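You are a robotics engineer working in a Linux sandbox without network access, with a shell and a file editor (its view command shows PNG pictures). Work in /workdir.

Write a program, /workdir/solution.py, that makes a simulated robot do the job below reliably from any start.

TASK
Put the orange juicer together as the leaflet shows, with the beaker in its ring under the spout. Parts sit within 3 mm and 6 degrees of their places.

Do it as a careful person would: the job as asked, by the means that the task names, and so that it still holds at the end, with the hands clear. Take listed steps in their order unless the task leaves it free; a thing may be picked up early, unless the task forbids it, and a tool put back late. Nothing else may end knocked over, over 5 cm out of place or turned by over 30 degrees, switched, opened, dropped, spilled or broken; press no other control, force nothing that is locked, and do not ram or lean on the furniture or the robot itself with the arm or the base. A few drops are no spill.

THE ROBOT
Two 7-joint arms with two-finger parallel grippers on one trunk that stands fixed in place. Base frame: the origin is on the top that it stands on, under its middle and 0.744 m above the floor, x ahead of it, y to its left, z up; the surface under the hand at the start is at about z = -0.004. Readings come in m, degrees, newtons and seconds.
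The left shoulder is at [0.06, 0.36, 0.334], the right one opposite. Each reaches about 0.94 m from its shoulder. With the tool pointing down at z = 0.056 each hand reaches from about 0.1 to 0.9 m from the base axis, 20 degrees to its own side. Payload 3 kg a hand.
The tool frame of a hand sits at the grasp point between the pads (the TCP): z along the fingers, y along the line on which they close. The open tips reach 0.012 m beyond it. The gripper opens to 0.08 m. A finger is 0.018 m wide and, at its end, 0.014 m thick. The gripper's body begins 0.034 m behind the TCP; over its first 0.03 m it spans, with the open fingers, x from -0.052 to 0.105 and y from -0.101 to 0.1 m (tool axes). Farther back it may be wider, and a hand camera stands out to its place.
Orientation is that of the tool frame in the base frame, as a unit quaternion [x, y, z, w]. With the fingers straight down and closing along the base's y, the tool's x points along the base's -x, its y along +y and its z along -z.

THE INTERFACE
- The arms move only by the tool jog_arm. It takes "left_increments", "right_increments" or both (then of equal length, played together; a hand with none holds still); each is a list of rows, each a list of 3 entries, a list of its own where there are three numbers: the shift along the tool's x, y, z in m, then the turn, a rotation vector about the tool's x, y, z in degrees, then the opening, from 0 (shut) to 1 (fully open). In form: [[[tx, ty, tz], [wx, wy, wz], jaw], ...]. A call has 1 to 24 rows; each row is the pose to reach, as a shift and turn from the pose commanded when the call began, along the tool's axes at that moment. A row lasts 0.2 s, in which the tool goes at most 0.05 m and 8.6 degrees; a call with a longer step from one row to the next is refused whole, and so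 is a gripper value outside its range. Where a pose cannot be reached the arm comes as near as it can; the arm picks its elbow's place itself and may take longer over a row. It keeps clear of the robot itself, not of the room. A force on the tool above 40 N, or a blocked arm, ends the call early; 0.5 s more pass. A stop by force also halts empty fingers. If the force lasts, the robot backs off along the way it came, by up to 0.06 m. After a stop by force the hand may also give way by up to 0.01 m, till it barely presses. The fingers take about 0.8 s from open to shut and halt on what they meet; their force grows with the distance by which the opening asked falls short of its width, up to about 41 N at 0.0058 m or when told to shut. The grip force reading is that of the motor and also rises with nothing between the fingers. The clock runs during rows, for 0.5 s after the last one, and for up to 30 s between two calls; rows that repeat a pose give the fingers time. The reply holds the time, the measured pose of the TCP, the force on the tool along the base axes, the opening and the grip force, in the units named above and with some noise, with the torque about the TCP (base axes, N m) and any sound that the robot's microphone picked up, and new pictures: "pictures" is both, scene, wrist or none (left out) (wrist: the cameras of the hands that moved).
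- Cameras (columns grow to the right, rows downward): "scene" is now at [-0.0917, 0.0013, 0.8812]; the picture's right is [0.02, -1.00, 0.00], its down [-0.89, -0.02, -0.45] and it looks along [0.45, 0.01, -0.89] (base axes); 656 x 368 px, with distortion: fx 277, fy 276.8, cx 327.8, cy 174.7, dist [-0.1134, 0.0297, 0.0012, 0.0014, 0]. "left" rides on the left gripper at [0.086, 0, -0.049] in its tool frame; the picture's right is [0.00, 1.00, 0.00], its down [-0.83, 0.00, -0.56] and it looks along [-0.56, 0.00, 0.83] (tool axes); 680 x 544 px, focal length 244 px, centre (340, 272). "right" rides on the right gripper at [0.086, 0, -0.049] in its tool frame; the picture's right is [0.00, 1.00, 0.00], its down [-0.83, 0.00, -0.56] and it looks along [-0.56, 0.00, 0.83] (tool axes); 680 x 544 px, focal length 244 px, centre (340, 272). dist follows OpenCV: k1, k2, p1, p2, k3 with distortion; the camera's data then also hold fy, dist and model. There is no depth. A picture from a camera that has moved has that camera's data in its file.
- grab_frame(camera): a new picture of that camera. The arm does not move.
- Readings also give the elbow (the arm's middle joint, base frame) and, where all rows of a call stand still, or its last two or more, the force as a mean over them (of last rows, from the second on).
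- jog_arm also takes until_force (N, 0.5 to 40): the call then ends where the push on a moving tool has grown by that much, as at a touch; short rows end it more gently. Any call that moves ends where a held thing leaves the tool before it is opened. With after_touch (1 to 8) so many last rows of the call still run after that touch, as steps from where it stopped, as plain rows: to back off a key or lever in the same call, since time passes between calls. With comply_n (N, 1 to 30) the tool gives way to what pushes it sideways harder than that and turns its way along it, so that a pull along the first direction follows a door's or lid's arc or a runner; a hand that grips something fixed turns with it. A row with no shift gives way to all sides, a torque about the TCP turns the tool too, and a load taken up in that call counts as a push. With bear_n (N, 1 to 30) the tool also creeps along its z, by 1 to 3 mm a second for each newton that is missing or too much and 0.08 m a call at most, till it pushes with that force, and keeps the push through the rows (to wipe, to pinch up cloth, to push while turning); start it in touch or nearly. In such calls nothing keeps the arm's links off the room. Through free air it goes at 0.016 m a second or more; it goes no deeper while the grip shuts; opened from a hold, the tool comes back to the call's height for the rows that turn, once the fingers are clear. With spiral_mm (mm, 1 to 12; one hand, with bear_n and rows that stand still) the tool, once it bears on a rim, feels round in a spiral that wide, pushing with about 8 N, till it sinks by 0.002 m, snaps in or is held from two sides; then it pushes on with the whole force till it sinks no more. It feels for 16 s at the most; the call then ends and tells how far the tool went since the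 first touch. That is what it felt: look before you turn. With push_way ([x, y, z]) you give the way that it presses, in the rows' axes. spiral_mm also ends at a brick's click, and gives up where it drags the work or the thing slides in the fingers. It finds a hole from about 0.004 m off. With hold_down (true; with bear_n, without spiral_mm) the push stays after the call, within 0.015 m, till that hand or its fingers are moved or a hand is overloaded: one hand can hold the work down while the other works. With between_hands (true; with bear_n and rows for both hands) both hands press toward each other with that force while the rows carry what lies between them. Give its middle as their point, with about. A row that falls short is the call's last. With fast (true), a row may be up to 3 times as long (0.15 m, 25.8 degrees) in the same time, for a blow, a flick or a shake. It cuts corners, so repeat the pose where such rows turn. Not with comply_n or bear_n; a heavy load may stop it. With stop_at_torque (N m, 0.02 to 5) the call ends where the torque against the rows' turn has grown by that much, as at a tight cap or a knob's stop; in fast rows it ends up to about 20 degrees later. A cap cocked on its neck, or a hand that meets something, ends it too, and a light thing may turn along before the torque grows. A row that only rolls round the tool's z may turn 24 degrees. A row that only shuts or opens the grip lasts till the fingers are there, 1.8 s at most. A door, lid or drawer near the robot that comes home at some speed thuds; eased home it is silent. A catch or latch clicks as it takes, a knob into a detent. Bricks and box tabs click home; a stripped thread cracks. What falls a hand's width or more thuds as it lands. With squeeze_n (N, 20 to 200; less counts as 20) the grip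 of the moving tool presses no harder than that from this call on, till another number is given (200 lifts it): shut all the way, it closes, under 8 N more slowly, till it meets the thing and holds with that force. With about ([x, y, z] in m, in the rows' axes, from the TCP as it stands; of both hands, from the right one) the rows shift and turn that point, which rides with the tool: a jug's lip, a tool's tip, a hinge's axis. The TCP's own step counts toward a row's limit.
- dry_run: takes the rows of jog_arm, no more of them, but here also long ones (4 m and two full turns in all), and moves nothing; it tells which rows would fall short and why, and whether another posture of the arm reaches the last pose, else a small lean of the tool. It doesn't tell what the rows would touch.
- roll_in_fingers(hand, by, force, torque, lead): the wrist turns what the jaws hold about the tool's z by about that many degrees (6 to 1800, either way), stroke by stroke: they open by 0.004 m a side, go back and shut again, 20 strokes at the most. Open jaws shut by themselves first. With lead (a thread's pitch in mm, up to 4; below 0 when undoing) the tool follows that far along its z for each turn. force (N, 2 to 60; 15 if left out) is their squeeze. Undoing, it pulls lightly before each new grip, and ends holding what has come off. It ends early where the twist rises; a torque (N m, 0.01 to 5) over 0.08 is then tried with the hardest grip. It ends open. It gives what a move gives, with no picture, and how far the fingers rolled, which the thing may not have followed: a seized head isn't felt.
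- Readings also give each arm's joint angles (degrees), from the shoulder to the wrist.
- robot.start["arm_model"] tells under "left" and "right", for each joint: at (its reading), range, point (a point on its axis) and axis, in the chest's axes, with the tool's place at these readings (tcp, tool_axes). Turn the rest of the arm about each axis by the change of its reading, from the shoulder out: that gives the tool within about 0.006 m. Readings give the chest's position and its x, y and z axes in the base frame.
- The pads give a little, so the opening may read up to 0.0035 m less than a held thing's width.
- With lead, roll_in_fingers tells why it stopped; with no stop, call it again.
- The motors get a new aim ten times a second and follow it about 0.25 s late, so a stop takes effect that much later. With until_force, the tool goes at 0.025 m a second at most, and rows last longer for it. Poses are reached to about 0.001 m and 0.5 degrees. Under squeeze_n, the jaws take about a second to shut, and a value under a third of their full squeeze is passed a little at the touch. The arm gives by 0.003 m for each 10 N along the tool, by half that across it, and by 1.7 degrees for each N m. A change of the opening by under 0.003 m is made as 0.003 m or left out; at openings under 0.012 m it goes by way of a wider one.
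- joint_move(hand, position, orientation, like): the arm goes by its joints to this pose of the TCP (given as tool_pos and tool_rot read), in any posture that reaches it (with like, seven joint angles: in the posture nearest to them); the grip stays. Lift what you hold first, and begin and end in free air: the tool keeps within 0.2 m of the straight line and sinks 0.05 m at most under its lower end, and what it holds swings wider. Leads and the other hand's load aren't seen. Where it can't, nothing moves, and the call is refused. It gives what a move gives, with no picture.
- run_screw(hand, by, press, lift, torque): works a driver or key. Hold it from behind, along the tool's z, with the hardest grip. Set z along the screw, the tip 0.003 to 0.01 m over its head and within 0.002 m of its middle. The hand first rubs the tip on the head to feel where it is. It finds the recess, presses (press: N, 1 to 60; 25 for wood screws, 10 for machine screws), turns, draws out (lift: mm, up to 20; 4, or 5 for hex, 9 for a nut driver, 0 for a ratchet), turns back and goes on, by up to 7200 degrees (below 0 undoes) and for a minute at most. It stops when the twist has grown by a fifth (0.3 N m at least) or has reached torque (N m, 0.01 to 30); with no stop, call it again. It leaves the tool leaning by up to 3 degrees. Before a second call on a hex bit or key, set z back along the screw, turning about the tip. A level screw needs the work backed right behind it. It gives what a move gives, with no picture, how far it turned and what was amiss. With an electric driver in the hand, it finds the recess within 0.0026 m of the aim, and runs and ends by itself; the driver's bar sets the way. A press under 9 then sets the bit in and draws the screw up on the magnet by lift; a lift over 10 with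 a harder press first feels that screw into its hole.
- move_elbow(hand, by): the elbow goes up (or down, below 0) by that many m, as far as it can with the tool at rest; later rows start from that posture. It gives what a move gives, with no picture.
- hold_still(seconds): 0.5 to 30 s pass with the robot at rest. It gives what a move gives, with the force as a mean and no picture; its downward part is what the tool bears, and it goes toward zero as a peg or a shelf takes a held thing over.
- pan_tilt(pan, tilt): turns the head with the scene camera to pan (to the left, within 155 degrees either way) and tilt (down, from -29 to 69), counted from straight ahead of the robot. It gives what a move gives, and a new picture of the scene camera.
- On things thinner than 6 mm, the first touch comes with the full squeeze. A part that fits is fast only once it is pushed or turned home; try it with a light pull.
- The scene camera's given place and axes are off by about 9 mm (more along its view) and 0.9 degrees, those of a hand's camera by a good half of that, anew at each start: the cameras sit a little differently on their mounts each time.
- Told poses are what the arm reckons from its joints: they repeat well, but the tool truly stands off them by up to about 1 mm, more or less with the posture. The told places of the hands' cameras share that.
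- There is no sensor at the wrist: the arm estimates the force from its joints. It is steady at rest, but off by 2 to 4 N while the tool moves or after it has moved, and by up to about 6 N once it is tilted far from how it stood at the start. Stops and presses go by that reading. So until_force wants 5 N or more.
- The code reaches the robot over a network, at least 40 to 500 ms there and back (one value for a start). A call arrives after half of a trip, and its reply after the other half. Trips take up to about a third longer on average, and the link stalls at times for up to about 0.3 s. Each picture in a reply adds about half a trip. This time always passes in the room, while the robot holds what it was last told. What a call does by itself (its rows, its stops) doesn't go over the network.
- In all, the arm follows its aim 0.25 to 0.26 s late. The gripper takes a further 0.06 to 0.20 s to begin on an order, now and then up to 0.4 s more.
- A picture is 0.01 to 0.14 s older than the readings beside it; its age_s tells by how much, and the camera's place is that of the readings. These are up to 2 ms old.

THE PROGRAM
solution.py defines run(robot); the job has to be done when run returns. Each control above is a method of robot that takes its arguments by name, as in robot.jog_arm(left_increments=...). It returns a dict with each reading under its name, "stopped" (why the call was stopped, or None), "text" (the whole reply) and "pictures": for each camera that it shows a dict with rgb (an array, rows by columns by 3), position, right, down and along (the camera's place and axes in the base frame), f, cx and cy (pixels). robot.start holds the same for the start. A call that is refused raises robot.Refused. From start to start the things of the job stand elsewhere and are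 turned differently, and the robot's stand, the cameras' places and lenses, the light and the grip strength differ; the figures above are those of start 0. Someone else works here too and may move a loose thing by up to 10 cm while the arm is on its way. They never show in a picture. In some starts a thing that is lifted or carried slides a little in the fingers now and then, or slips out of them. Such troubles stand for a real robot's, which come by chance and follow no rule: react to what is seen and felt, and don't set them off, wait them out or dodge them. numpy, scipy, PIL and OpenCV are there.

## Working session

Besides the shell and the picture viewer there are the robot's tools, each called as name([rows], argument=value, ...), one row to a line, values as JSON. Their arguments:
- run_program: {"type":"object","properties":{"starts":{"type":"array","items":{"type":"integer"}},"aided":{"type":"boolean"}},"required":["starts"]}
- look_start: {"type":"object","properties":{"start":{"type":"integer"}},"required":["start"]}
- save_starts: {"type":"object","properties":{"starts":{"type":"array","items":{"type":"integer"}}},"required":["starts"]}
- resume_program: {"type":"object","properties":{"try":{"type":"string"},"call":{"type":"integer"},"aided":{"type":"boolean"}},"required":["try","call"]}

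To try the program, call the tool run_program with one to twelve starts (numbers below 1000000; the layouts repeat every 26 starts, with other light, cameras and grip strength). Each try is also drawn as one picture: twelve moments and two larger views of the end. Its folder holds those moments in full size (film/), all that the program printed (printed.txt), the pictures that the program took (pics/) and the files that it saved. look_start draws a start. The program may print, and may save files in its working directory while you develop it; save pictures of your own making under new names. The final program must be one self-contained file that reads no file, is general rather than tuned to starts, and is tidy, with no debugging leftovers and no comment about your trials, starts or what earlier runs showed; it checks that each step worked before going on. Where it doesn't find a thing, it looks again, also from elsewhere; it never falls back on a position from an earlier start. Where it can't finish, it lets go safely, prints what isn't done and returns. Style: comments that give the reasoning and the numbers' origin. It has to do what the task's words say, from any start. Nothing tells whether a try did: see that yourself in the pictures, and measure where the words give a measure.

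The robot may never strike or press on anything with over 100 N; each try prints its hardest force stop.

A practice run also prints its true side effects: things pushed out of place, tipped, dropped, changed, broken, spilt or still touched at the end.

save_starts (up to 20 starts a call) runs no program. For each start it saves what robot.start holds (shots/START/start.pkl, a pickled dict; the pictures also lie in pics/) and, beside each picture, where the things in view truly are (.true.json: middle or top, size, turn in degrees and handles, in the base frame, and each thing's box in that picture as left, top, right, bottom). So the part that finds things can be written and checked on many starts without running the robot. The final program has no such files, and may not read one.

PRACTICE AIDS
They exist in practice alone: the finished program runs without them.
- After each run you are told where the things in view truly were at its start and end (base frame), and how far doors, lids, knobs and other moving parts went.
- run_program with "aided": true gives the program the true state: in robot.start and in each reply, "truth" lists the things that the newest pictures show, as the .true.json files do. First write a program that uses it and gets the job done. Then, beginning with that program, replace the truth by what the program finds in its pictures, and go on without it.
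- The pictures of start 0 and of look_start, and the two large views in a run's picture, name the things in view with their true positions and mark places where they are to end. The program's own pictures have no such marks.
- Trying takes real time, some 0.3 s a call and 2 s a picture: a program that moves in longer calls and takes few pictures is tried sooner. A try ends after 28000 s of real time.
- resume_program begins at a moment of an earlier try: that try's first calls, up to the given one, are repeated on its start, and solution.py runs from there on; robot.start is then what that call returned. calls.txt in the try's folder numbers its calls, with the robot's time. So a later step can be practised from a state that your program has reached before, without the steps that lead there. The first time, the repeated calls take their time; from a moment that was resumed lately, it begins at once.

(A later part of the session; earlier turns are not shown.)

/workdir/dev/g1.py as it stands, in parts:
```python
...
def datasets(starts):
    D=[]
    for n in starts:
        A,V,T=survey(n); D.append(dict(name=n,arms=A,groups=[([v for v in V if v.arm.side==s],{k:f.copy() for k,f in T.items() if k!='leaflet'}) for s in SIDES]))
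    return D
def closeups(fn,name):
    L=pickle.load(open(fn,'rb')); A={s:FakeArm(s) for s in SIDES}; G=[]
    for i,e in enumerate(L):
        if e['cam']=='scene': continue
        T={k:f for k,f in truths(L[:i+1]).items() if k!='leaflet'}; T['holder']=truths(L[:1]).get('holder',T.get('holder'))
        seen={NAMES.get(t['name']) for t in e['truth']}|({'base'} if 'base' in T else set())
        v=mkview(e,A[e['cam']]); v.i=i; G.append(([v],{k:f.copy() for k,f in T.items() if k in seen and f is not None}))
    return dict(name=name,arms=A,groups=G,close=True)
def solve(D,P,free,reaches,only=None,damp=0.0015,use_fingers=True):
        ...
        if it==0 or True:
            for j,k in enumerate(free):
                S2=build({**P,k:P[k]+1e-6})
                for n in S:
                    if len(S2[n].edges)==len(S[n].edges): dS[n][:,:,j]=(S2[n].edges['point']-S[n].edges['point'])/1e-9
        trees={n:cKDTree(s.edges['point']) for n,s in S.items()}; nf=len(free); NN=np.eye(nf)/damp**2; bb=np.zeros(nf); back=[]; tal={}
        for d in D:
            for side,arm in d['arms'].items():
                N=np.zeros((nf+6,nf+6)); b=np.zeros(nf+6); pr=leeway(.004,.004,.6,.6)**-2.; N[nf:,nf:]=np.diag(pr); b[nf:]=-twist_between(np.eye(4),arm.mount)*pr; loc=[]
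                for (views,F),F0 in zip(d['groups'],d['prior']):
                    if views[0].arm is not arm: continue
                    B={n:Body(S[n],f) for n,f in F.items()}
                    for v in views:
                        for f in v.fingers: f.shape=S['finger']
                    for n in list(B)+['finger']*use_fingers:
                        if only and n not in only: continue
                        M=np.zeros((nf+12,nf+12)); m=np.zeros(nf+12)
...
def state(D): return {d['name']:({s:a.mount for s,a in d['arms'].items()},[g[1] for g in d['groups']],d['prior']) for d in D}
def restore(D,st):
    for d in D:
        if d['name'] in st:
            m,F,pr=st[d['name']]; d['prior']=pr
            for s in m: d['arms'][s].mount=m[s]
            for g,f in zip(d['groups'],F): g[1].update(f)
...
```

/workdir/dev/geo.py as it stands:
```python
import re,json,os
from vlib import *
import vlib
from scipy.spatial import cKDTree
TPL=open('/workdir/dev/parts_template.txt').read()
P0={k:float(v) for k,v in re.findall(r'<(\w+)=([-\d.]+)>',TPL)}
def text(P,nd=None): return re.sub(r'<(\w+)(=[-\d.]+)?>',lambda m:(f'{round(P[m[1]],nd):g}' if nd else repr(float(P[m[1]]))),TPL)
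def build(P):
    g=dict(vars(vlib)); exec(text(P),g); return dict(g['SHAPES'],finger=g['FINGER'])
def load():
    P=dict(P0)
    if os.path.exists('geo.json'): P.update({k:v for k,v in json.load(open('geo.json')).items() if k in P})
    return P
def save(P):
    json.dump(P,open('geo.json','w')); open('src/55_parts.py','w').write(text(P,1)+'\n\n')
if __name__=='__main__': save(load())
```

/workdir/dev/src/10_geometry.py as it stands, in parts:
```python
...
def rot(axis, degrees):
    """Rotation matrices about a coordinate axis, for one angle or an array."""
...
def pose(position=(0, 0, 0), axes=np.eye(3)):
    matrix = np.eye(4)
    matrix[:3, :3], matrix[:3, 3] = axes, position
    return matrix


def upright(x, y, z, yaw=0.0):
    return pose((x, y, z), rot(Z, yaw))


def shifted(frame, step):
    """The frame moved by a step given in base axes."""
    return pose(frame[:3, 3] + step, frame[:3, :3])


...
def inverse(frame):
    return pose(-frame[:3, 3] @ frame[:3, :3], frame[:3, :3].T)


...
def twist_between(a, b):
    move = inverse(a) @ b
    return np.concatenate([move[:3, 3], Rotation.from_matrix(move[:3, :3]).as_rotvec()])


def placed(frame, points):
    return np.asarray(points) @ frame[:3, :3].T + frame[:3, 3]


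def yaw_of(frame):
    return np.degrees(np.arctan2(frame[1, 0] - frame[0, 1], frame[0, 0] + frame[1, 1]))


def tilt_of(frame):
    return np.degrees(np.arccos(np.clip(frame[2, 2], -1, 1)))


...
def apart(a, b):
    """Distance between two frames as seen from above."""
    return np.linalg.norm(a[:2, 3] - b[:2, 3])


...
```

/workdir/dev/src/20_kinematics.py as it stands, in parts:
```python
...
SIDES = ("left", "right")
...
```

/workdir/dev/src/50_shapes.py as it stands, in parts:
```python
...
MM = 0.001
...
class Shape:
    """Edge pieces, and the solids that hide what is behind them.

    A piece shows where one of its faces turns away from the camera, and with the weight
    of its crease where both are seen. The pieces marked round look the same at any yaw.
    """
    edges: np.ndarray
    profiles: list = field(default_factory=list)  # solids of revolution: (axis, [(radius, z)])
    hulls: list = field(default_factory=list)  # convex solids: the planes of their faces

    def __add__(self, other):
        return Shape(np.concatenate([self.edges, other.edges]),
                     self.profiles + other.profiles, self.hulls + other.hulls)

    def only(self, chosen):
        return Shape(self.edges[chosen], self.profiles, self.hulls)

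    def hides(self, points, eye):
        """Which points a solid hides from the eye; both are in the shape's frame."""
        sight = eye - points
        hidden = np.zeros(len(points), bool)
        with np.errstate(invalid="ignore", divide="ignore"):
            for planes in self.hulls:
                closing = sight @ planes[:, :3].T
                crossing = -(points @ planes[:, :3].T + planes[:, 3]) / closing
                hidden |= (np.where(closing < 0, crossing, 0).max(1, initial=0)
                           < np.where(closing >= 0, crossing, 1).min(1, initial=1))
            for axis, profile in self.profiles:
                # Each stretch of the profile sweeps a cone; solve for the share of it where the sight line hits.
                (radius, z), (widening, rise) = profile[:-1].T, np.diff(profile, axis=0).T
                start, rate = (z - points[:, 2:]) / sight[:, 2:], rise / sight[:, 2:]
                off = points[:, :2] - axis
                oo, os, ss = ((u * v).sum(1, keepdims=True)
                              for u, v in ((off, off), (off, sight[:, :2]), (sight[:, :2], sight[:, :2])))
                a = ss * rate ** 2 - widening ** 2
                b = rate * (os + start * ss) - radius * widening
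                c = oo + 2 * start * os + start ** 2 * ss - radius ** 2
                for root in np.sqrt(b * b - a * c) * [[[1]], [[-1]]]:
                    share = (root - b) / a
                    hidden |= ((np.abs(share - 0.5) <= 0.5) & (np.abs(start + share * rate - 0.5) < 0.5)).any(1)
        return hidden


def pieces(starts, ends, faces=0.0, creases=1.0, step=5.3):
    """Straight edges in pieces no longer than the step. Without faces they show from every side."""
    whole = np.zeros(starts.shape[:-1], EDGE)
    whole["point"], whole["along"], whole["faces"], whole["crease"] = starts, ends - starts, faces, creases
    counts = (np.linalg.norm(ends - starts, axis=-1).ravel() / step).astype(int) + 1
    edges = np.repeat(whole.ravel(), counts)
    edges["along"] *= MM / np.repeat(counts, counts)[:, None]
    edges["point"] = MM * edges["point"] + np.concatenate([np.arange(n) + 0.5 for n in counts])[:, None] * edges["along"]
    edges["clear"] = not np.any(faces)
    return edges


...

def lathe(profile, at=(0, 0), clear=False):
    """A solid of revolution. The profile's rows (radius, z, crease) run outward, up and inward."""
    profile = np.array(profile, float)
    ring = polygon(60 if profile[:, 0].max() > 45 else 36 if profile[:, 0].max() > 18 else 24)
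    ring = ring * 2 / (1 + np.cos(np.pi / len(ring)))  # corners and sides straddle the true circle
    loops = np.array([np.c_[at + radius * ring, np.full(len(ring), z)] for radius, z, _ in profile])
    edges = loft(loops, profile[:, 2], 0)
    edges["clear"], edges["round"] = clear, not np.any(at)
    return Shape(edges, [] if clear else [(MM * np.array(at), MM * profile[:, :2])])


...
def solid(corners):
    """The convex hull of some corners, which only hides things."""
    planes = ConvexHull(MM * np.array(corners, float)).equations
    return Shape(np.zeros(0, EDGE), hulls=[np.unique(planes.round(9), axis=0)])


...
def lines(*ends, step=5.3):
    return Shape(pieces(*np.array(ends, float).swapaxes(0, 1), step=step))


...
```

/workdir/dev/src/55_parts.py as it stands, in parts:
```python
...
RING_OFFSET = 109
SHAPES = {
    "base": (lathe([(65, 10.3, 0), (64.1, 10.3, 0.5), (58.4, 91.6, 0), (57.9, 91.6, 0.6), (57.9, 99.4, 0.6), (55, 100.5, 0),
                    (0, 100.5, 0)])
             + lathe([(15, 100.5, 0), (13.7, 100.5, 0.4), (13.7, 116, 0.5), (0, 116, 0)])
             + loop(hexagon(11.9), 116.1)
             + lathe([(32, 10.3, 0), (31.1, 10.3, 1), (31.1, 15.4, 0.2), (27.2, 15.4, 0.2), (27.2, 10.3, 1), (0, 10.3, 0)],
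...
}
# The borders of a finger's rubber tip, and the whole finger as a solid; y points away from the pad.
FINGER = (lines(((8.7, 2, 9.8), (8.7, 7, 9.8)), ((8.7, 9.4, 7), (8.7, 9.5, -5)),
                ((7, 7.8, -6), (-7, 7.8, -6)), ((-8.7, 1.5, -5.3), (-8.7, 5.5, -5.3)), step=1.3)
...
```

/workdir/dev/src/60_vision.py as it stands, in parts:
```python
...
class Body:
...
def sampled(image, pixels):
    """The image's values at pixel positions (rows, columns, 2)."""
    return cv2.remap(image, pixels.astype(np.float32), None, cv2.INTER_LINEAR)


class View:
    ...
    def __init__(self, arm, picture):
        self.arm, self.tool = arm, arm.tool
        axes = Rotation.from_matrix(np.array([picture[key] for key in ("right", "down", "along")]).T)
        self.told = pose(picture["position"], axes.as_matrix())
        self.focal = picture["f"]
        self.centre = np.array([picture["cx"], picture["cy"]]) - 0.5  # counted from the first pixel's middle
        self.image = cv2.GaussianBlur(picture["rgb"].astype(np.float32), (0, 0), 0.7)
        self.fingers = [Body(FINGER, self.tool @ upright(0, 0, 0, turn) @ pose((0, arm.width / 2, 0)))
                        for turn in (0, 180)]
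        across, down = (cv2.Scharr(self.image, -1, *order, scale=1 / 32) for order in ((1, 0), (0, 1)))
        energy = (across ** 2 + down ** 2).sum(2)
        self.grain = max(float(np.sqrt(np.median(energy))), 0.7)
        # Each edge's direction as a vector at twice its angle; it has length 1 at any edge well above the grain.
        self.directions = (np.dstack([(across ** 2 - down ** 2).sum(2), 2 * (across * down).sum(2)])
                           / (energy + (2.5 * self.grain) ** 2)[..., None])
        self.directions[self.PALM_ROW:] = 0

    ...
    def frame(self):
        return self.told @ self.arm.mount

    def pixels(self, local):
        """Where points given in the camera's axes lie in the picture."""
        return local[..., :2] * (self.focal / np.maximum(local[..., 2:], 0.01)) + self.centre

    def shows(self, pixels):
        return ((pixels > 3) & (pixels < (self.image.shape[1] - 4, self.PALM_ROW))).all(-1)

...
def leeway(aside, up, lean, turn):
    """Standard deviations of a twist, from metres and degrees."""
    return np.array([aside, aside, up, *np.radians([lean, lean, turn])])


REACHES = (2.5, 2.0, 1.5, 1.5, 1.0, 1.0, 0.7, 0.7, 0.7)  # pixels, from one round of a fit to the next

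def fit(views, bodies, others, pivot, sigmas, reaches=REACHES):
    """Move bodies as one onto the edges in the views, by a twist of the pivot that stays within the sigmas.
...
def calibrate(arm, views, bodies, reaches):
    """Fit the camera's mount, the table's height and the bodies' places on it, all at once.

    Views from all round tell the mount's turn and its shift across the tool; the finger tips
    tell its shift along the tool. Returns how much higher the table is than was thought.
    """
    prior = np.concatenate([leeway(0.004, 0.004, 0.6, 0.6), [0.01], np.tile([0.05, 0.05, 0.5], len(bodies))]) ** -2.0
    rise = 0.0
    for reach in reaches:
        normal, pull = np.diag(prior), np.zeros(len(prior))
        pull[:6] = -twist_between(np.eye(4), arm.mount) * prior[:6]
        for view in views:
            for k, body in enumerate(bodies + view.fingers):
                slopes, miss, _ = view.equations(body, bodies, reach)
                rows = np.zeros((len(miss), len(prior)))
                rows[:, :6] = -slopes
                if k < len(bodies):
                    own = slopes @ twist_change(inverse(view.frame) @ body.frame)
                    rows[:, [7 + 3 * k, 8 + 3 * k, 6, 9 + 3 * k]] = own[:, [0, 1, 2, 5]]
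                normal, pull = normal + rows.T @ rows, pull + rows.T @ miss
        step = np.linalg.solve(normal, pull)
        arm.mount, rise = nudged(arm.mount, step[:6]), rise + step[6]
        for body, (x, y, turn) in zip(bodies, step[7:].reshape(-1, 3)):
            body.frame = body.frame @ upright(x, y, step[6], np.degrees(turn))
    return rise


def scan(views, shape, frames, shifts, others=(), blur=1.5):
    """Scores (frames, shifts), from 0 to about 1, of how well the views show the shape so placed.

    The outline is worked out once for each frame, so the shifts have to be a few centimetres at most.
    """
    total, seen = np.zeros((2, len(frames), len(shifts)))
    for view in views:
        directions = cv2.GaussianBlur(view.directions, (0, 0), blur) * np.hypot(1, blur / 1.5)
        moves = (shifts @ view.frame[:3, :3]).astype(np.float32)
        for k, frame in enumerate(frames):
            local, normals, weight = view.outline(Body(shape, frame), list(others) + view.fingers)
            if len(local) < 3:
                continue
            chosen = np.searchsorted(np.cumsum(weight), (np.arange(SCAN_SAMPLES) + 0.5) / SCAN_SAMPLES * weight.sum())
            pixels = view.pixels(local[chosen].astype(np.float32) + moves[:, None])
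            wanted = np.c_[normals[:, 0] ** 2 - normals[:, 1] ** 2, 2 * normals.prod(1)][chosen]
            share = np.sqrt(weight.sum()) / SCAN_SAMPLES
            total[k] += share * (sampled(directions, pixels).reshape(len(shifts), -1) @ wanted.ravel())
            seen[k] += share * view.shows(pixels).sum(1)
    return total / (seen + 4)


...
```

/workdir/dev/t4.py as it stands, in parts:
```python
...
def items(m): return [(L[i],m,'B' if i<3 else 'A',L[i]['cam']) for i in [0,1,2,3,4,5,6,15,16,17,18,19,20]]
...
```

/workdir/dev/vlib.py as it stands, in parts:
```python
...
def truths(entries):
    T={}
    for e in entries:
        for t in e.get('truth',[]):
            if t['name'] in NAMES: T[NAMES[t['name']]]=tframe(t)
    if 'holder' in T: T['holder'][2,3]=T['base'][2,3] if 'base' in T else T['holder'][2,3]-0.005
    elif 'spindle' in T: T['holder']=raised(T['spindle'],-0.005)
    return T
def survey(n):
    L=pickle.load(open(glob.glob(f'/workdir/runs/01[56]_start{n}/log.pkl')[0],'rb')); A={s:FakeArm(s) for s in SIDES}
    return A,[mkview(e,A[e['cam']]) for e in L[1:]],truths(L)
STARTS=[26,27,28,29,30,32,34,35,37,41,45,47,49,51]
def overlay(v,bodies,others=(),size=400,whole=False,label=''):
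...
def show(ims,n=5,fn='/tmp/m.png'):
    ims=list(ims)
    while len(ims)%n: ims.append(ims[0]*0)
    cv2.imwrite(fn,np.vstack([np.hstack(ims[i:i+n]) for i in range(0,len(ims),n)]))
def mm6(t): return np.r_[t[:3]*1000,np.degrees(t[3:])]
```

View /tmp/m.png

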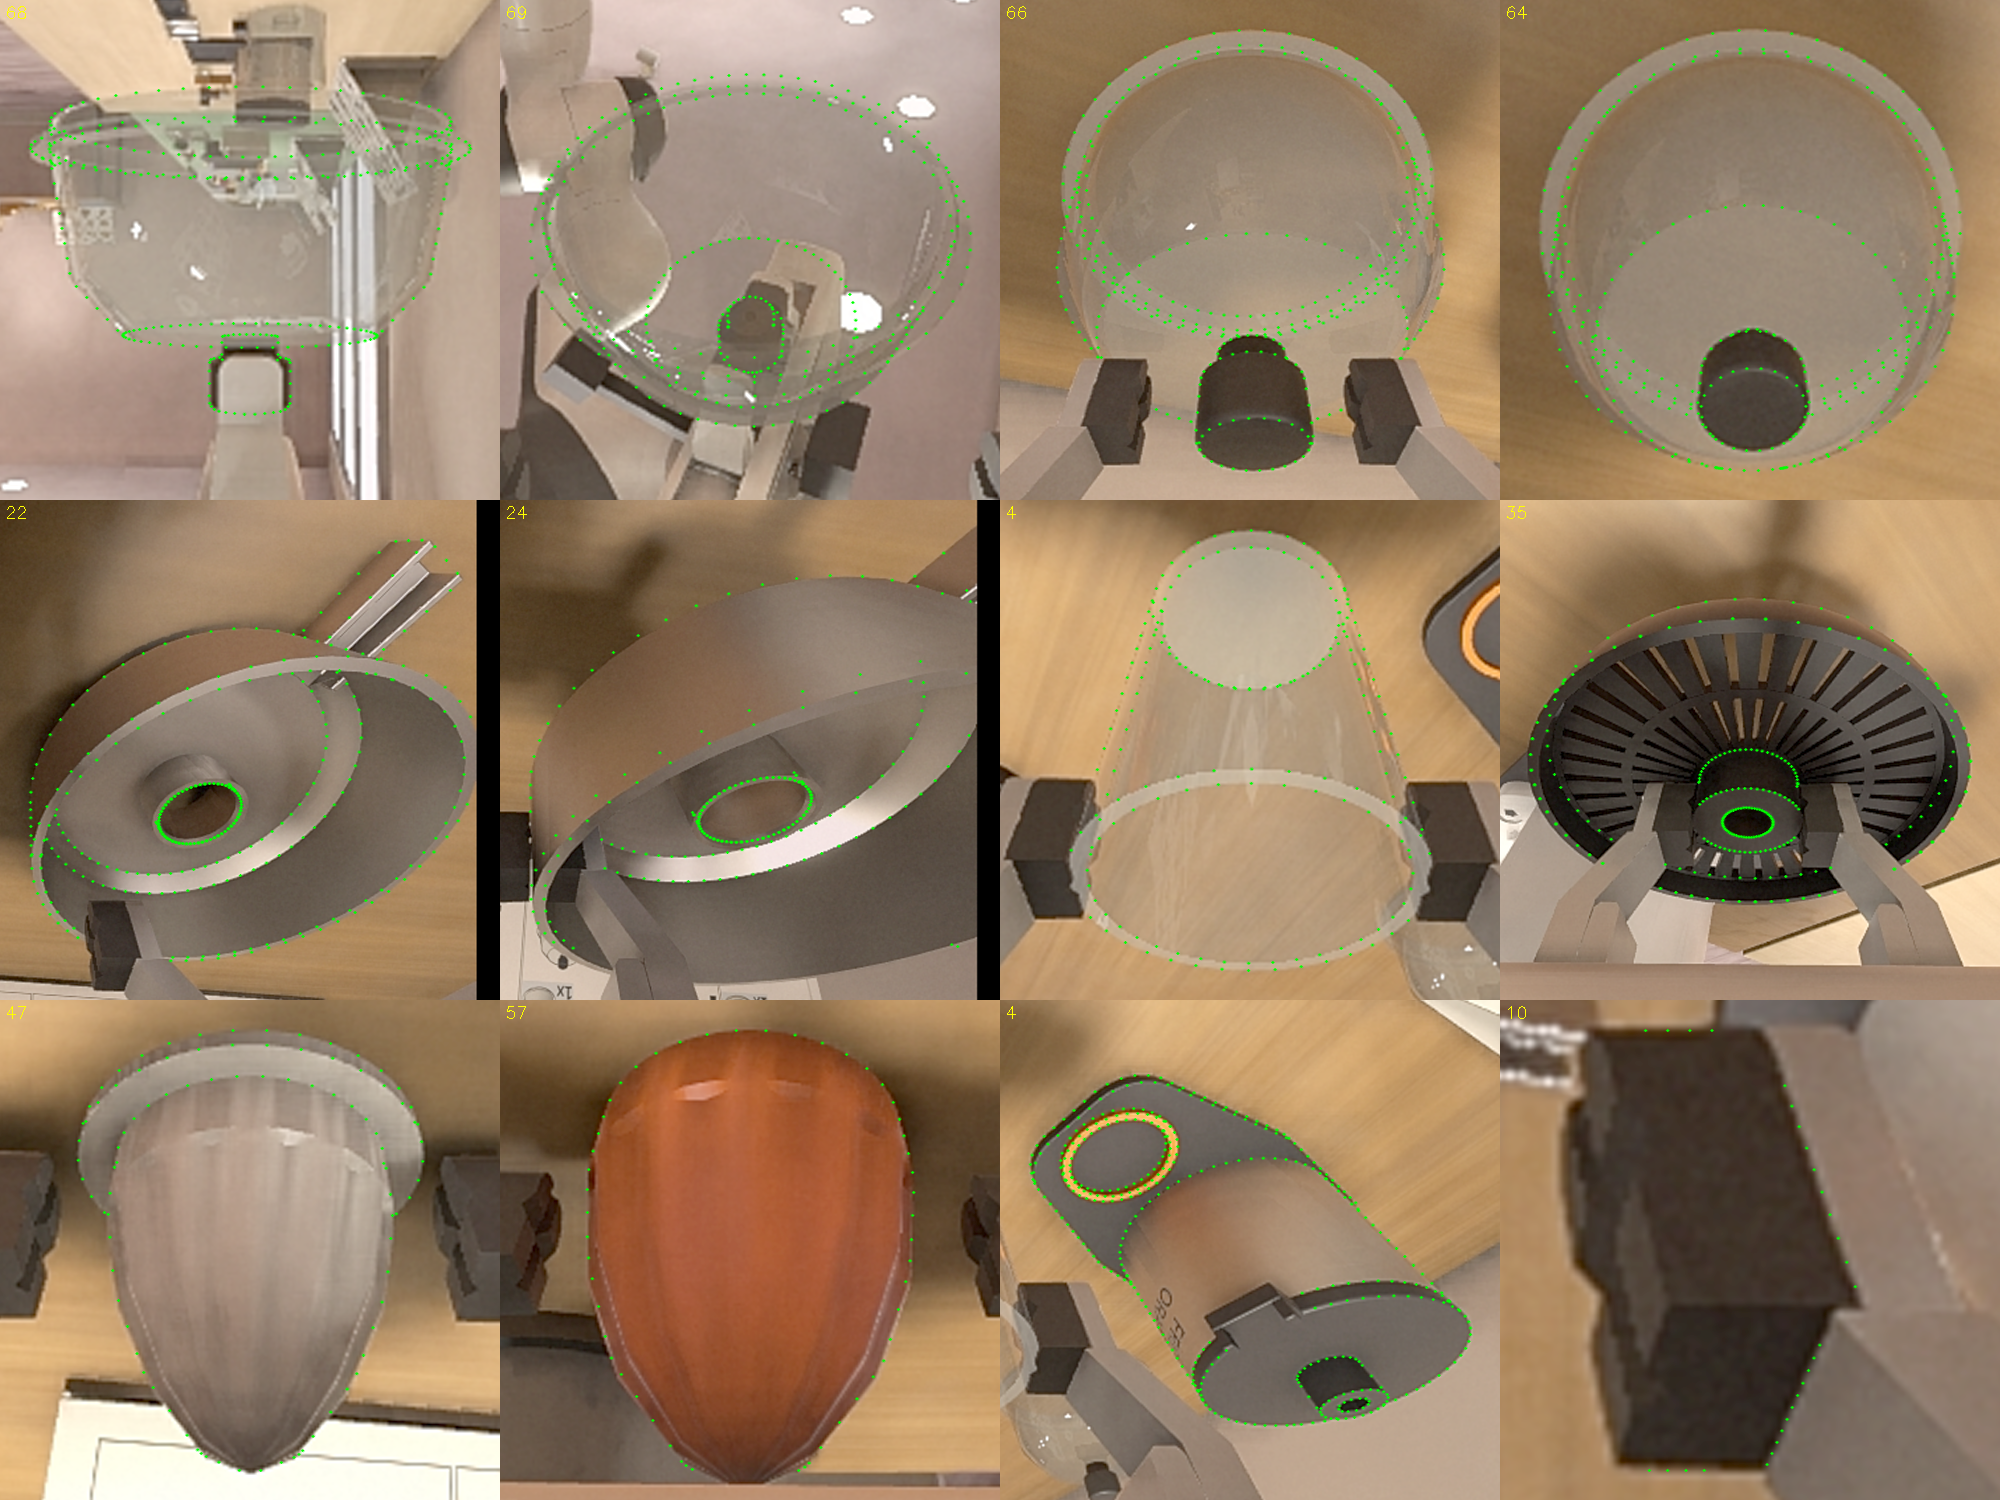

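```bash
cd /workdir/dev && python3 - <<'E'
import json,re
P=json.load(open('geo.json'))
s=open('parts_template.txt').read()
s=s.replace('<t2=60>','60').replace('<t3=60>','60').replace('<w6=18>','18').replace('<w6>','18').replace('<wz6=5>','3.6').replace('<w8=14.5>','15.5').replace('<w8>','15.5').replace('<sy=-99>','-99').replace('<ot=54>','54').replace('<sz0=2>','0')
s=s.replace('(<w5=56>, <wz5=6>, 0.5), (18, 3.6, 0)','(<w5=56>, <wz5=6>, 0.5), (18, <wz5>, 0)')
s=s.replace('leeway(0.004, 0.004, 0.6, 0.6)','')
open('parts_template.txt','w').write(s)
P['tz3']=3; json.dump(P,open('geo.json','w'))
s=open('src/60_vision.py').read().replace('leeway(0.004, 0.004, 0.6, 0.6)','MOUNT_ERROR').replace('REACHES = (2.5','MOUNT_ERROR = leeway(0.0035, 0.006, 0.4, 0.4)  # from the data sheet; z is along the view\nREACHES = (2.5')
open('src/60_vision.py','w').write(s)
E
sed -i 's/pr=leeway(.004,.004,.6,.6)/pr=MOUNT_ERROR/' g1.py
cat > g3.py <<'E'
from g1 import *
P=load(); save(P); D=datasets(STARTS)+[closeups('log13.pkl','c13')]; restore(D,pickle.load(open('gstate.pkl','rb')))
solve(D,P,[k for k in P if k[0] in 'wtf'],(1,.7,.7,.7,.6,.6)); save(P)
pickle.dump(state(D),open('gstate.pkl','wb'))
E
python3 g3.py; python3 - <<'E'
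import pickle,numpy as np
T=pickle.load(open('/workdir/dev/truths.pkl','rb')); T=list(T.values()) if isinstance(T,dict) else T
by={}
for t in T:
    for e in (t.values() if isinstance(t,dict) else t): by.setdefault(e['name'],[]).append(e['centre'][:2]+[e['yaw']])
for k,v in by.items(): print(k,len(v),np.min(v,0),np.max(v,0))
E
```

```text
0.6 {'base': np.float64(0.6), 'beaker': np.float64(0.5), 'spindle': np.float64(0.48), 'bowl': np.float64(0.59), 'strainer': np.float64(0.49), 'lemon cone': np.float64(0.68), 'orange cone': np.float64(0.59), 'cover': np.float64(0.35), 'holder': np.float64(0.74), 'finger': np.float64(0.64)}
w0=54.3 w1=67.9 wz1=9.6 w2=68.1 wz2=44.8 w3=64.9 w4=64.8 wz4=11.1 w5=58.1 wz5=3.7 wz7=21.2 t0=63.0 tz0=0.9 t1=62.9 tz1=11.2 tz3=4.3 t4=15.9 tz4=15.5 t5=7.4 fa=9.8 fb=9.4 fc=9.5 fd=7.7 fe=7.7 ff=-5.3
juicer base 26 [   0.203   -0.134 -124.   ] [  0.544   0.221 175.   ]
juice beaker 26 [ 8.30e-02 -2.52e-01 -1.67e+02] [  0.546   0.287 173.   ]
drive spindle 26 [ 1.52e-01  1.60e-02 -1.25e+02] [  0.35    0.337 -56.   ]
juicer bowl 26 [ 2.34e-01 -8.70e-02 -1.68e+02] [  0.412   0.527 119.   ]
pulp strainer 26 [ 5.30e-02 -4.49e-01 -1.75e+02] [ 3.04e-01 -1.35e-01  1.75e+02]
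lemon cone 25 [ 2.30e-02  3.10e-02 -1.78e+02] [  0.464   0.318 174.   ]
orange cone 26 [ 1.18e-01 -2.88e-01 -1.79e+02] [  0.566   0.282 161.   ]
dust cover 26 [   0.364   -0.405 -180.   ] [ 6.08e-01 -7.40e-02  1.40e+02]
leaflet 26 [   0.528    0.172 -106.   ] [  0.638   0.475 -83.   ]
spindle holder 26 [ 1.52e-01  1.60e-02 -1.25e+02] [  0.35    0.337 -56.   ]
```

```bash
cd /workdir/dev && cat >> src/60_vision.py <<'E'
def grid(half, step, heights=(0.0,)):
    """Shifts over a square."""
    line = step * np.arange(-round(half / step), round(half / step) + 1)
    return np.stack(np.meshgrid(line, line, heights), -1).reshape(-1, 3)


def best_places(views, shape, frames, shifts, others=(), blur=1.5, count=1):
    """The best few (score, frame) pairs of a scan, at least 0.015 m apart."""
    scores = scan(views, shape, frames, shifts, others, blur)
    places = np.array(frames)[:, None, :3, 3] + shifts
    found = []
    for _ in range(count):
        k, i = np.unravel_index(scores.argmax(), scores.shape)
        found.append((scores[k, i], shifted(frames[k], shifts[i])))
        scores[np.linalg.norm(places - places[k, i], axis=2) < 0.015] = -1
    return found


def mount_from_fingers(views):
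    """A first guess of a camera's mount: the shift that brings the finger tips onto their edges."""
    shifts = grid(0.009, 0.0006, np.arange(-0.016, 0.016, 0.001))
    scores = sum(scan([view], FINGER, [finger.frame for finger in view.fingers], shifts @ view.frame[:3, :3].T).sum(0)
                 for view in views)
    return pose(-shifts[scores.argmax()])


E
python3 - <<'E'
s=open('/workdir/dev/src/60_vision.py').read()
s=s.replace("""    return cv2.remap(image, pixels.astype(np.float32), None, cv2.INTER_LINEAR)""","""    return cv2.remap(image, pixels.astype(np.float32, copy=False), None, cv2.INTER_LINEAR)""")
s=s.replace("""self.centre = np.array([picture["cx"], picture["cy"]]) - 0.5""","""self.centre = np.float32([picture["cx"], picture["cy"]]) - 0.5""").replace('self.focal = picture["f"]','self.focal = float(picture["f"])')
s=s.replace("""        return ((pixels > 3) & (pixels < (self.image.shape[1] - 4, self.PALM_ROW))).all(-1)""","""        column, row = pixels[..., 0], pixels[..., 1]
        return (column > 3) & (column < self.image.shape[1] - 4) & (row > 3) & (row < self.PALM_ROW)""")
s=s.replace("(sampled(directions, pixels).reshape(len(shifts), -1) @ wanted.ravel())","(sampled(directions, pixels).reshape(len(shifts), -1) @ np.float32(wanted.ravel()))")
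s=s.replace("* np.hypot(1, blur / 1.5)","* float(np.hypot(1, blur / 1.5))")
s=s.replace("shifts = grid(0.009, 0.0006, np.arange(-0.016, 0.016, 0.001))","shifts = grid(0.0096, 0.0008, np.arange(-0.016, 0.016, 0.0012))")
open('/workdir/dev/src/60_vision.py','w').write(s)
E
cat > v2.py <<'E'
from vlib import *
st=pickle.load(open('gstate.pkl','rb'))
for n in STARTS[int(sys.argv[1])::2]:
    A,V,T=survey(n); t=time.time(); out=f'{n}: '
    for s in SIDES:
        A[s].mount=mount_from_fingers([v for v in V if v.arm.side==s]); out+=str(mm6(twist_between(st[n][0][s],A[s].mount))[:3].round(1))
    tiles=[upright(x,y,-0.004) for x in np.arange(0,0.71,0.1) for y in np.arange(-0.5,0.61,0.1)]
    sh=SHAPES['base']; r=best_places(V,sh.only(sh.edges['round']),tiles,grid(0.05,0.006),blur=2.5,count=4)
    out+=' base '+' '.join(f'{s:.2f}@{apart(f,T["base"])*1000:.0f}' for s,f in r)
    f=r[0][1]; s,f=best_places(V,sh.only(sh.edges['round']),[f],grid(0.008,0.002,np.arange(-0.012,0.013,0.003)))[0]
    s,f=best_places(V,sh,[f@upright(0,0,0,y) for y in range(0,360,3)],grid(0.002,0.002),blur=2)[0]
    out+=f' {s:.2f} {mm6(twist_between(T["base"],f))[[0,1,2,5]].round()}'
    b=Body(sh,f)
    for s in SIDES:
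        calibrate(A[s],[v for v in V if v.arm.side==s],[b],(3,3)+REACHES); out+=f'\n    {mm6(twist_between(st[n][0][s],A[s].mount))} z {(b.frame[2,3]-T["base"][2,3])*1000:.1f}'
    tz=b.frame[2,3]; tiles=[upright(x,y,tz) for x in np.arange(0,0.71,0.1) for y in np.arange(-0.5,0.61,0.1)]
    for nm in ('bowl','strainer','cover','beaker','orange cone','lemon cone','holder'):
        sh=SHAPES[nm]
        if nm=='holder': r=best_places(V,sh,[f@upright(0,0,0,y) for f in tiles for y in (0,22,45,67)],grid(0.05,0.005),[b],blur=2,count=4)
        else: r=best_places(V,sh.only(sh.edges['round']),tiles,grid(0.05,0.004),[b],count=4)
        out+=f'\n    {nm:12}'+' '.join(f'{s:.2f}@'+min([(apart(f,g),k[:6]+f'{apart(f,g)*1000:.0f}') for k,g in T.items() if k!='spindle'])[1] for s,f in r[:3])
    print(out,round(time.time()-t))
E
export OMP_NUM_THREADS=1 OPENBLAS_NUM_THREADS=1; (timeout 560 python3 v2.py 0 > /tmp/a.txt &  timeout 560 python3 v2.py 1 > /tmp/b.txt; wait); cat /tmp/a.txt /tmp/b.txt
```

```text
26: [0.6 1.3 0.2][-0.9  0.2 -0.3] base 0.74@2 0.43@317 0.40@608 0.39@447 0.92 [-1. -0. -3.  2.]
    [-0.18  0.18  0.11  0.02  0.07 -0.16] z 0.0
    [ 0.01  0.32  0.13  0.06 -0.04 -0.2 ] z 0.0
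    bowl        0.92@bowl1 0.41@bowl17 0.34@bowl16
    strainer    0.80@strain1 0.59@bowl7 0.59@bowl9
    cover       0.68@strain1 0.55@cover4 0.50@bowl3
    beaker      0.63@beaker2 0.63@base36 0.40@base102
    orange cone 1.08@base108 0.77@orange1 0.62@lemon 4
    lemon cone  0.88@lemon 1 0.69@base116 0.48@bowl12
    holder      0.61@base103 0.60@holder1 0.47@base109 13
28: [-0.6  0.   0.3][0.5 0.6 0.3] base 0.69@3 0.38@283 0.32@388 0.32@244 0.95 [-1.  0. -1. -0.]
    [ 0.1   0.15  0.09  0.01 -0.01 -0.01] z 0.3
    [ 0.4   0.01  0.03  0.01 -0.11  0.24] z -0.6
    bowl        0.91@bowl1 0.43@bowl16 0.40@base16
    strainer    0.85@strain0 0.66@bowl18 0.51@base4
    cover       0.66@strain0 0.63@cover2 0.55@bowl29
    beaker      0.67@base29 0.60@beaker3 0.54@base49
    orange cone 1.07@base108 0.95@orange1 0.59@base115
    lemon cone  1.04@base116 0.74@lemon 3 0.53@orange1
    holder      0.71@base104 0.62@base40 0.62@base34 20
30: [ 0.8  0.1 -0.4][ 0.5 -0.2  0.2] base 0.64@5 0.44@228 0.38@241 0.37@211 0.81 [ 2. -1. -2. -1.]
    [-0.21 -0.07 -0.08 -0.04  0.05 -0.04] z 1.0
    [ 0.44 -0.26 -0.04 -0.04 -0.14  0.36] z -0.1
    bowl        0.85@bowl5 0.39@base2 0.37@bowl23
    strainer    0.87@strain1 0.58@bowl4 0.52@bowl17
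    cover       0.68@strain1 0.51@bowl4 0.49@bowl25
    beaker      0.50@beaker2 0.30@base130 0.30@leafle298
    orange cone 0.95@base110 0.84@orange3 0.50@base49
    lemon cone  0.82@lemon 1 0.74@base114 0.56@orange1
    holder      0.59@holder2 0.53@base109 0.38@leafle395 19
34: [-0.1 -0.7 -0.2][-0.2  0.4  0.5] base 0.63@4 0.40@385 0.40@388 0.34@369 0.79 [-1.  1.  1. -2.]
    [-0.02  0.   -0.05 -0.   -0.02  0.02] z 0.2
    [-0.07  0.14  0.09  0.02  0.02 -0.09] z -0.1
    bowl        0.92@bowl1 0.45@base7 0.44@bowl16
    strainer    0.69@base4 0.67@strain1 0.58@bowl13
    cover       0.58@base2 0.58@cover1 0.54@strain1
    beaker      0.57@beaker0 0.29@lemon 4 0.24@leafle99
    orange cone 0.83@orange1 0.71@base105 0.49@lemon 4
    lemon cone  0.86@lemon 2 0.69@base113 0.46@orange8
    holder      0.57@holder1 0.56@base97 0.43@base104 20
37: [ 0.7 -0.1 -1. ][0.6 0.3 0.4] base 0.71@1 0.38@366 0.37@368 0.36@716 0.87 [ 2. -1. -3. -1.]
    [ 0.18  0.1   0.1   0.03 -0.04  0.07] z -0.9
    [ 0.38 -0.1   0.   -0.02 -0.13  0.26] z 0.0
    bowl        0.93@bowl2 0.41@bowl18 0.37@base64
    strainer    0.86@strain4 0.58@bowl6 0.55@base83
    cover       0.70@strain4 0.50@bowl5 0.49@bowl20
    beaker      0.57@beaker2 0.40@lemon 1 0.34@base37
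    orange cone 0.97@base107 0.95@orange2 0.60@lemon 1
    lemon cone  1.01@lemon 1 0.93@base115 0.54@orange2
    holder      0.63@holder2 0.55@base108 0.42@base93 19
45: [0.3 0.6 0.3][ 0.6 -0.1  0. ] base 0.62@3 0.33@690 0.30@249 0.30@356 0.97 [-0. -2. -0.  0.]
    [ 0.35 -0.31 -0.06 -0.07 -0.11  0.23] z 1.0
    [-0.17  0.01 -0.03 -0.01  0.05 -0.07] z 0.2
    bowl        0.87@bowl1 0.36@cover5 0.35@bowl16
    strainer    0.80@strain3 0.56@bowl12 0.51@cover1
    cover       0.69@cover1 0.68@strain1 0.49@bowl1
    beaker      0.60@beaker2 0.33@base109 0.27@base44
    orange cone 0.93@base108 0.92@orange2 0.61@base117
    lemon cone  0.96@lemon 1 0.79@base112 0.51@base55
    holder      0.56@base107 0.53@base110 0.45@holder0 20
49: [ 0.3 -0.3  0.4][0.1 0.2 0.1] base 0.86@2 0.35@475 0.33@364 0.32@209 0.96 [-0.  0. -2. -0.]
    [-0.12 -0.01  0.04 -0.01  0.02 -0.07] z -0.4
    [-0.16  0.26  0.14  0.05  0.07 -0.18] z -0.2
    bowl        0.89@bowl2 0.36@bowl16 0.35@base10
    strainer    0.85@strain1 0.63@bowl2 0.51@base8
    cover       0.72@strain1 0.57@cover1 0.55@bowl4
    beaker      0.64@beaker1 0.25@orange4 0.25@strain38
    orange cone 1.01@orange1 0.92@base106 0.44@lemon 4
    lemon cone  0.75@lemon 1 0.71@base114 0.60@orange3
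    holder      0.70@holder4 0.53@base106 0.40@lemon 127 20
27: [ 0.5 -0.3  0.7][-0.4  0.5  0.7] base 0.77@2 0.38@361 0.36@379 0.32@405 0.92 [ 0.  0. -0.  1.]
    [ 0.04  0.09  0.11 -0.01  0.   -0.03] z 0.6
    [ 0.   -0.01  0.02  0.    0.    0.03] z 0.4
    bowl        0.88@bowl4 0.41@bowl21 0.38@base6
    strainer    0.89@strain1 0.64@bowl16 0.52@base2
    cover       0.70@strain1 0.60@cover2 0.53@bowl4
    beaker      0.65@beaker1 0.46@base37 0.35@base26
    orange cone 0.83@orange2 0.62@base37 0.54@base50
    lemon cone  0.81@lemon 1 0.76@base53 0.72@base44
    holder      0.49@base37 0.44@holder3 0.43@lemon 129 21
29: [ 0.1  0.8 -0. ][1.2 0.7 1. ] base 0.68@3 0.33@328 0.32@429 0.32@609 0.88 [-0.  0. -2.  1.]
    [ 0.08 -0.11 -0.11 -0.01 -0.03  0.11] z -0.0
    [-0.06  0.11  0.04  0.01  0.03 -0.07] z -0.3
    bowl        0.85@bowl1 0.36@base11 0.31@bowl45
    strainer    0.85@strain0 0.51@base2 0.50@cover2
    cover       0.63@strain4 0.62@cover2 0.49@bowl3
    beaker      0.55@beaker1 0.39@base41 0.29@base164
    orange cone 0.99@orange2 0.98@base109 0.65@base50
    lemon cone  0.96@lemon 2 0.80@base116 0.62@base50
    holder      0.84@holder2 0.61@base105 0.45@base50 19
32: [-0.6  0.2  0.4][0.1 0.7 0.1] base 0.70@4 0.35@302 0.31@290 0.31@326 0.97 [ 1.  2. -2. -1.]
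    [ 0.06  0.13  0.09  0.02 -0.01 -0.04] z -0.1
    [ 0.08  0.01  0.03  0.02 -0.02  0.06] z -0.7
    bowl        0.90@bowl2 0.42@base2 0.38@bowl28
    strainer    0.87@strain4 0.63@bowl19 0.58@base2
    cover       0.73@base7 0.72@base27 0.71@strain2
    beaker      0.57@beaker1 0.32@leafle187 0.30@beaker159
    orange cone 1.06@base110 0.99@orange1 0.59@base117
    lemon cone  0.91@lemon 1 0.84@base115 0.64@orange3
    holder      0.65@holder3 0.55@base112 0.42@base114 19
35: [-1.4 -0.5 -0.2][ 0.7  0.6 -0.7] base 0.59@6 0.36@218 0.33@210 0.31@204 0.72 [-1. -1. -2. -2.]
    [ 0.02 -0.11  0.01 -0.01 -0.01  0.04] z -1.3
    [ 0.14 -0.1  -0.1  -0.03 -0.05  0.12] z 1.0
    bowl        0.85@bowl2 0.36@bowl19 0.31@bowl14
    strainer    0.77@strain4 0.52@bowl2 0.45@bowl15
    cover       0.58@strain4 0.57@cover2 0.47@bowl4
    beaker      0.56@beaker2 0.33@lemon 4 0.30@base41
    orange cone 0.85@orange1 0.54@base103 0.46@lemon 2
    lemon cone  0.81@lemon 2 0.53@orange1 0.45@leafle211
    holder      0.59@holder4 0.54@base63 0.54@base42 19
41: [1.  0.2 0.1][ 0.8  0.2 -0.4] base 0.60@2 0.33@466 0.31@302 0.29@634 0.97 [ 1. -0. -1.  0.]
    [ 0.39 -0.15  0.01 -0.04 -0.12  0.26] z -0.0
    [ 0.07  0.03  0.03  0.01 -0.02  0.04] z -0.4
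    bowl        0.85@bowl3 0.35@bowl19 0.34@cover11
    strainer    0.71@strain4 0.49@bowl10 0.47@cover4
    cover       0.64@cover0 0.57@strain2 0.44@bowl2
    beaker      0.55@beaker1 0.28@lemon 1 0.25@lemon 127
    orange cone 1.08@base110 0.96@orange1 0.48@lemon 1
    lemon cone  0.80@lemon 1 0.72@base114 0.53@orange1
    holder      0.67@holder2 0.65@base112 0.37@base112 20
47: [0.8 0.6 0.3][-1.4  0.4  0.4] base 0.63@3 0.40@291 0.36@304 0.35@284 0.97 [ 1. -1. -1.  0.]
    [-0.04  0.13  0.11  0.02  0.02 -0.06] z -0.0
    [ 0.04  0.05  0.08  0.02 -0.01  0.04] z -0.8
    bowl        0.92@bowl0 0.44@bowl17 0.35@cover9
    strainer    0.88@strain4 0.55@bowl18 0.50@cover4
    cover       0.73@strain2 0.67@cover1 0.49@bowl9
    beaker      0.66@beaker1 0.54@base26 0.40@base30
    orange cone 1.09@base109 0.97@orange1 0.57@base120
    lemon cone  0.81@base109 0.76@lemon 2 0.57@orange1
    holder      0.79@holder2 0.65@base113 0.47@base117 20
51: [ 0.1 -0.  -0.8][0.4 1.7 0.5] base 0.56@0 0.31@533 0.30@499 0.28@713 0.98 [ 2.  4. -5. -1.]
    [ 0.33 -0.15 -0.04 -0.02 -0.12  0.26] z -0.1
    [ 0.02 -0.02 -0.01 -0.   -0.01  0.04] z 0.0
    bowl        0.90@bowl2 0.37@bowl27 0.34@base79
    strainer    0.80@strain1 0.60@bowl14 0.59@base74
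    cover       0.61@strain1 0.51@cover3 0.49@bowl3
    beaker      0.59@beaker1 0.33@base114 0.32@base56
    orange cone 1.04@orange1 1.00@base106 0.62@base118
    lemon cone  0.79@lemon 2 0.78@base110 0.62@orange1
    holder      0.64@base115 0.55@holder3 0.50@base56 21
```

```bash
cd /workdir/dev && df -h /workdir | tail -1 && ls ../runs/016_start28 ../runs/016_start28/pics | head -40 && python3 - <<'E'
s=open('src/50_shapes.py').read()
s=s.replace("# solids of revolution: (axis, [(radius, z)])","# solids of revolution: (frame, rows of radius and z)")
s=s.replace('''    def hides(self''','''    def at(self, frame):
        """The same shape, set at a frame."""
        edges, axes = self.edges.copy(), frame[:3, :3]
        edges["point"] = placed(frame, edges["point"])
        edges["along"], edges["faces"] = edges["along"] @ axes.T, edges["faces"] @ axes.T
        edges["round"] &= np.hypot(*frame[:2, 3]) < 0.005 and tilt_of(frame) < 5
        return Shape(edges, [(frame @ own, profile) for own, profile in self.profiles],
                     [planes @ inverse(frame) for planes in self.hulls])

    def hides(self''')
a=s.index('        sight = eye - points'); b=s.index('def pieces')
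s=s[:a]+'''        hidden = np.zeros(len(points), bool)
        with np.errstate(invalid="ignore", divide="ignore"):
            for planes in self.hulls:
                hidden |= crosses_hull(planes, points, eye - points)
            for frame, profile in self.profiles:
                hidden |= crosses_lathe(profile, placed(inverse(frame), points), (eye - points) @ frame[:3, :3])
        return hidden


def crosses_hull(planes, points, sights):
    closing = sights @ planes[:, :3].T
    crossing = -(points @ planes[:, :3].T + planes[:, 3]) / closing
    return np.where(closing < 0, crossing, 0).max(1, initial=0) < np.where(closing >= 0, crossing, 1).min(1, initial=1)


def crosses_lathe(profile, points, sights):
    """Each stretch of the profile sweeps a cone; solve for the share of it where a line of sight hits."""
    (radius, z), (widening, rise) = profile[:-1].T, np.diff(profile, axis=0).T
    start, rate = (z - points[:, 2:]) / sights[:, 2:], rise / sights[:, 2:]
    pp, ps, ss = ((u[:, :2] * v[:, :2]).sum(1, keepdims=True)
                  for u, v in ((points, points), (points, sights), (sights, sights)))
    a = ss * rate ** 2 - widening ** 2
    b = rate * (ps + start * ss) - radius * widening
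    c = pp + 2 * start * ps + start ** 2 * ss - radius ** 2
    share = (np.sqrt(b * b - a * c) * [[[1]], [[-1]]] - b) / a
    return ((np.abs(share - 0.5) <= 0.5) & (np.abs(start + share * rate - 0.5) < 0.5)).any((0, 2))


'''+s[b:]
s=s.replace("def lathe(profile, at=(0, 0), clear=False)","def lathe(profile, clear=False)").replace("np.c_[at + radius * ring","np.c_[radius * ring").replace("clear, not np.any(at)","clear, True").replace("[(MM * np.array(at), MM * profile[:, :2])]","[(np.eye(4), MM * profile[:, :2])]")
open('src/50_shapes.py','w').write(s)
s=open('parts_template.txt').read()
s=s.replace("""(0, <zp>, 0)],
                     at=(0, -RING_OFFSET))""","""(0, <zp>, 0)]).at(RING)""").replace("RING_OFFSET = <ring=108.9>","RING = pose((0, -<ring=108.9> * MM, 0))")
s=s.replace('''}
# The borders''','''    # The leaflet's board leans back by 30 degrees; its border and the lines between its panels show.
    "leaflet": (lines(*[((u, 0, 0), (u, 0, 300)) for u in (-210, 210)], *[((-210, 0, v), (210, 0, v)) for v in (0, 139, 300)], step=10)
                + solid([(u, depth, v) for u in (-208, 208) for depth in (1, 4) for v in (2, 298)])).at(BOARD),
}
# The borders''').replace("SHAPES = {","BOARD = pose((0, -0.0963, 0.005), rot(X, -30))\nSHAPES = {")
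open('parts_template.txt','w').write(s)
s=open('src/60_vision.py').read()
a=s.index('def best_places'); b=s.index('def mount_from')
s=s[:a]+'''def best_places(views, shape, frames, shifts, others=(), blur=1.5, count=1, free=None):
    """The best few (score, frame) pairs of a scan, at least 0.015 m apart and where free allows."""
    scores = scan(views, shape, frames, shifts, others, blur)
    places = np.array(frames)[:, None, :3, 3] + shifts
    if free:
        scores[~free(places)] = -1
    found = []
    for _ in range(count):
        k, i = np.unravel_index(scores.argmax(), scores.shape)
        found.append((scores[k, i], shifted(frames[k], shifts[i])))
        scores[np.linalg.norm(places - places[k, i], axis=2) < 0.015] = -1
    return found


'''+s[b:]
open('src/60_vision.py','w').write(s)
E
python3 - <<'E'
import re,json
T=open('/workdir/dev/parts_template.txt').read(); P=json.load(open('/workdir/dev/geo.json'))
open('/workdir/dev/src/55_parts.py','w').write(re.sub(r'<(\w+)(=[-\d.]+)?>',lambda m:f'{round(P[m[1]],1):g}',T)+'\n\n')
E
cat > v3.py <<'E'
from vlib import *
st=pickle.load(open('gstate.pkl','rb')); ims=[]; lf=[]
WALL=lines(((0,-600,0),(0,600,0)),step=15)
for n in STARTS:
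    A,V,T=survey(n); t=time.time()
    for s in SIDES: A[s].mount=st[n][0][s]
    tz=T['base'][2,3]; sh=SHAPES['leaflet']
    r=best_places(V,sh,[upright(x,y,tz,yaw) for x in (0.5,0.7) for y in np.arange(-0.5,0.61,0.2) for yaw in range(-118,-61,4)],grid(0.1,0.008),blur=3,count=3)
    b=Body(sh,r[0][1]); f,sup=fit(V,[b],[],b.frame,leeway(.02,.0005,.05,4),(5,4,3)+REACHES)
    oth=[b]+[Body(SHAPES[k],T[k]) for k in ('base',)]
    w=best_places(V,WALL,[upright(x,0,tz,yaw) for x in (0.55,0.65,0.75,0.85) for yaw in np.arange(-27,27.1,0.75)],np.outer(np.arange(-0.05,0.05,0.003),[1,0,0]),oth,blur=2,count=3)
    print(n,[round(s,2) for s,_ in r],round(sup,2),mm6(twist_between(T['leaflet'],f)).round(1),'wall',[(round(s,2),round(g[0,3],3),round(yaw_of(g))) for s,g in w],round(time.time()-t,1))
    ims.append(overlay(V[5],[Body(WALL,w[0][1]),b],oth,whole=True,label=str(n)))
    # rectified leaflet
    P=placed(f@BOARD,np.stack(np.broadcast_arrays(np.linspace(-.21,.21,400)[None],0,np.linspace(.3,0,286)[:,None]),-1))
    lf.append(max((v for v in V),key=lambda v:v.shows(v.pixels(placed(inverse(v.frame),P))).mean())); v=lf[-1]; lf[-1]=sampled(v.rgb[...,::-1].copy(),v.pixels(placed(inverse(v.frame),P)))
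show(ims); show(lf,5,'/tmp/m1.png')
E
python3 v3.py
```

```text
/dev/vda        252G  2.3G   79G   3% /
../runs/016_start28:
calls.txt
film
film.png
log.pkl
pics
printed.txt
solution.py

../runs/016_start28/pics:
000_left.json
000_left.png
000_right.json
000_right.png
000_scene.json
000_scene.png
012_scene.json
012_scene.png
014_scene.json
014_scene.png
022_left.json
022_left.png
026_left.json
026_left.png
030_left.json
030_left.png
034_left.json
034_left.png
046_right.json
046_right.png
050_right.json
050_right.png
054_right.json
054_right.png
058_right.json
058_right.png
26 [np.float64(0.97), np.float64(0.92), np.float64(0.8)] 0.85 [-0.8  0.2  1.1 -0.1  0.1 -0.2] wall [(np.float64(0.69), np.float64(0.748), 3), (np.float64(0.55), np.float64(0.763), 2), (np.float64(0.44), np.float64(0.733), 5)] 2.8Traceback (most recent call last):
  File "/workdir/dev/v3.py", line 13, in <module>
    ims.append(overlay(V[5],[Body(WALL,w[0][1]),b],oth,whole=True,label=str(n)))
                       ~^^^
IndexError: list index out of range
```

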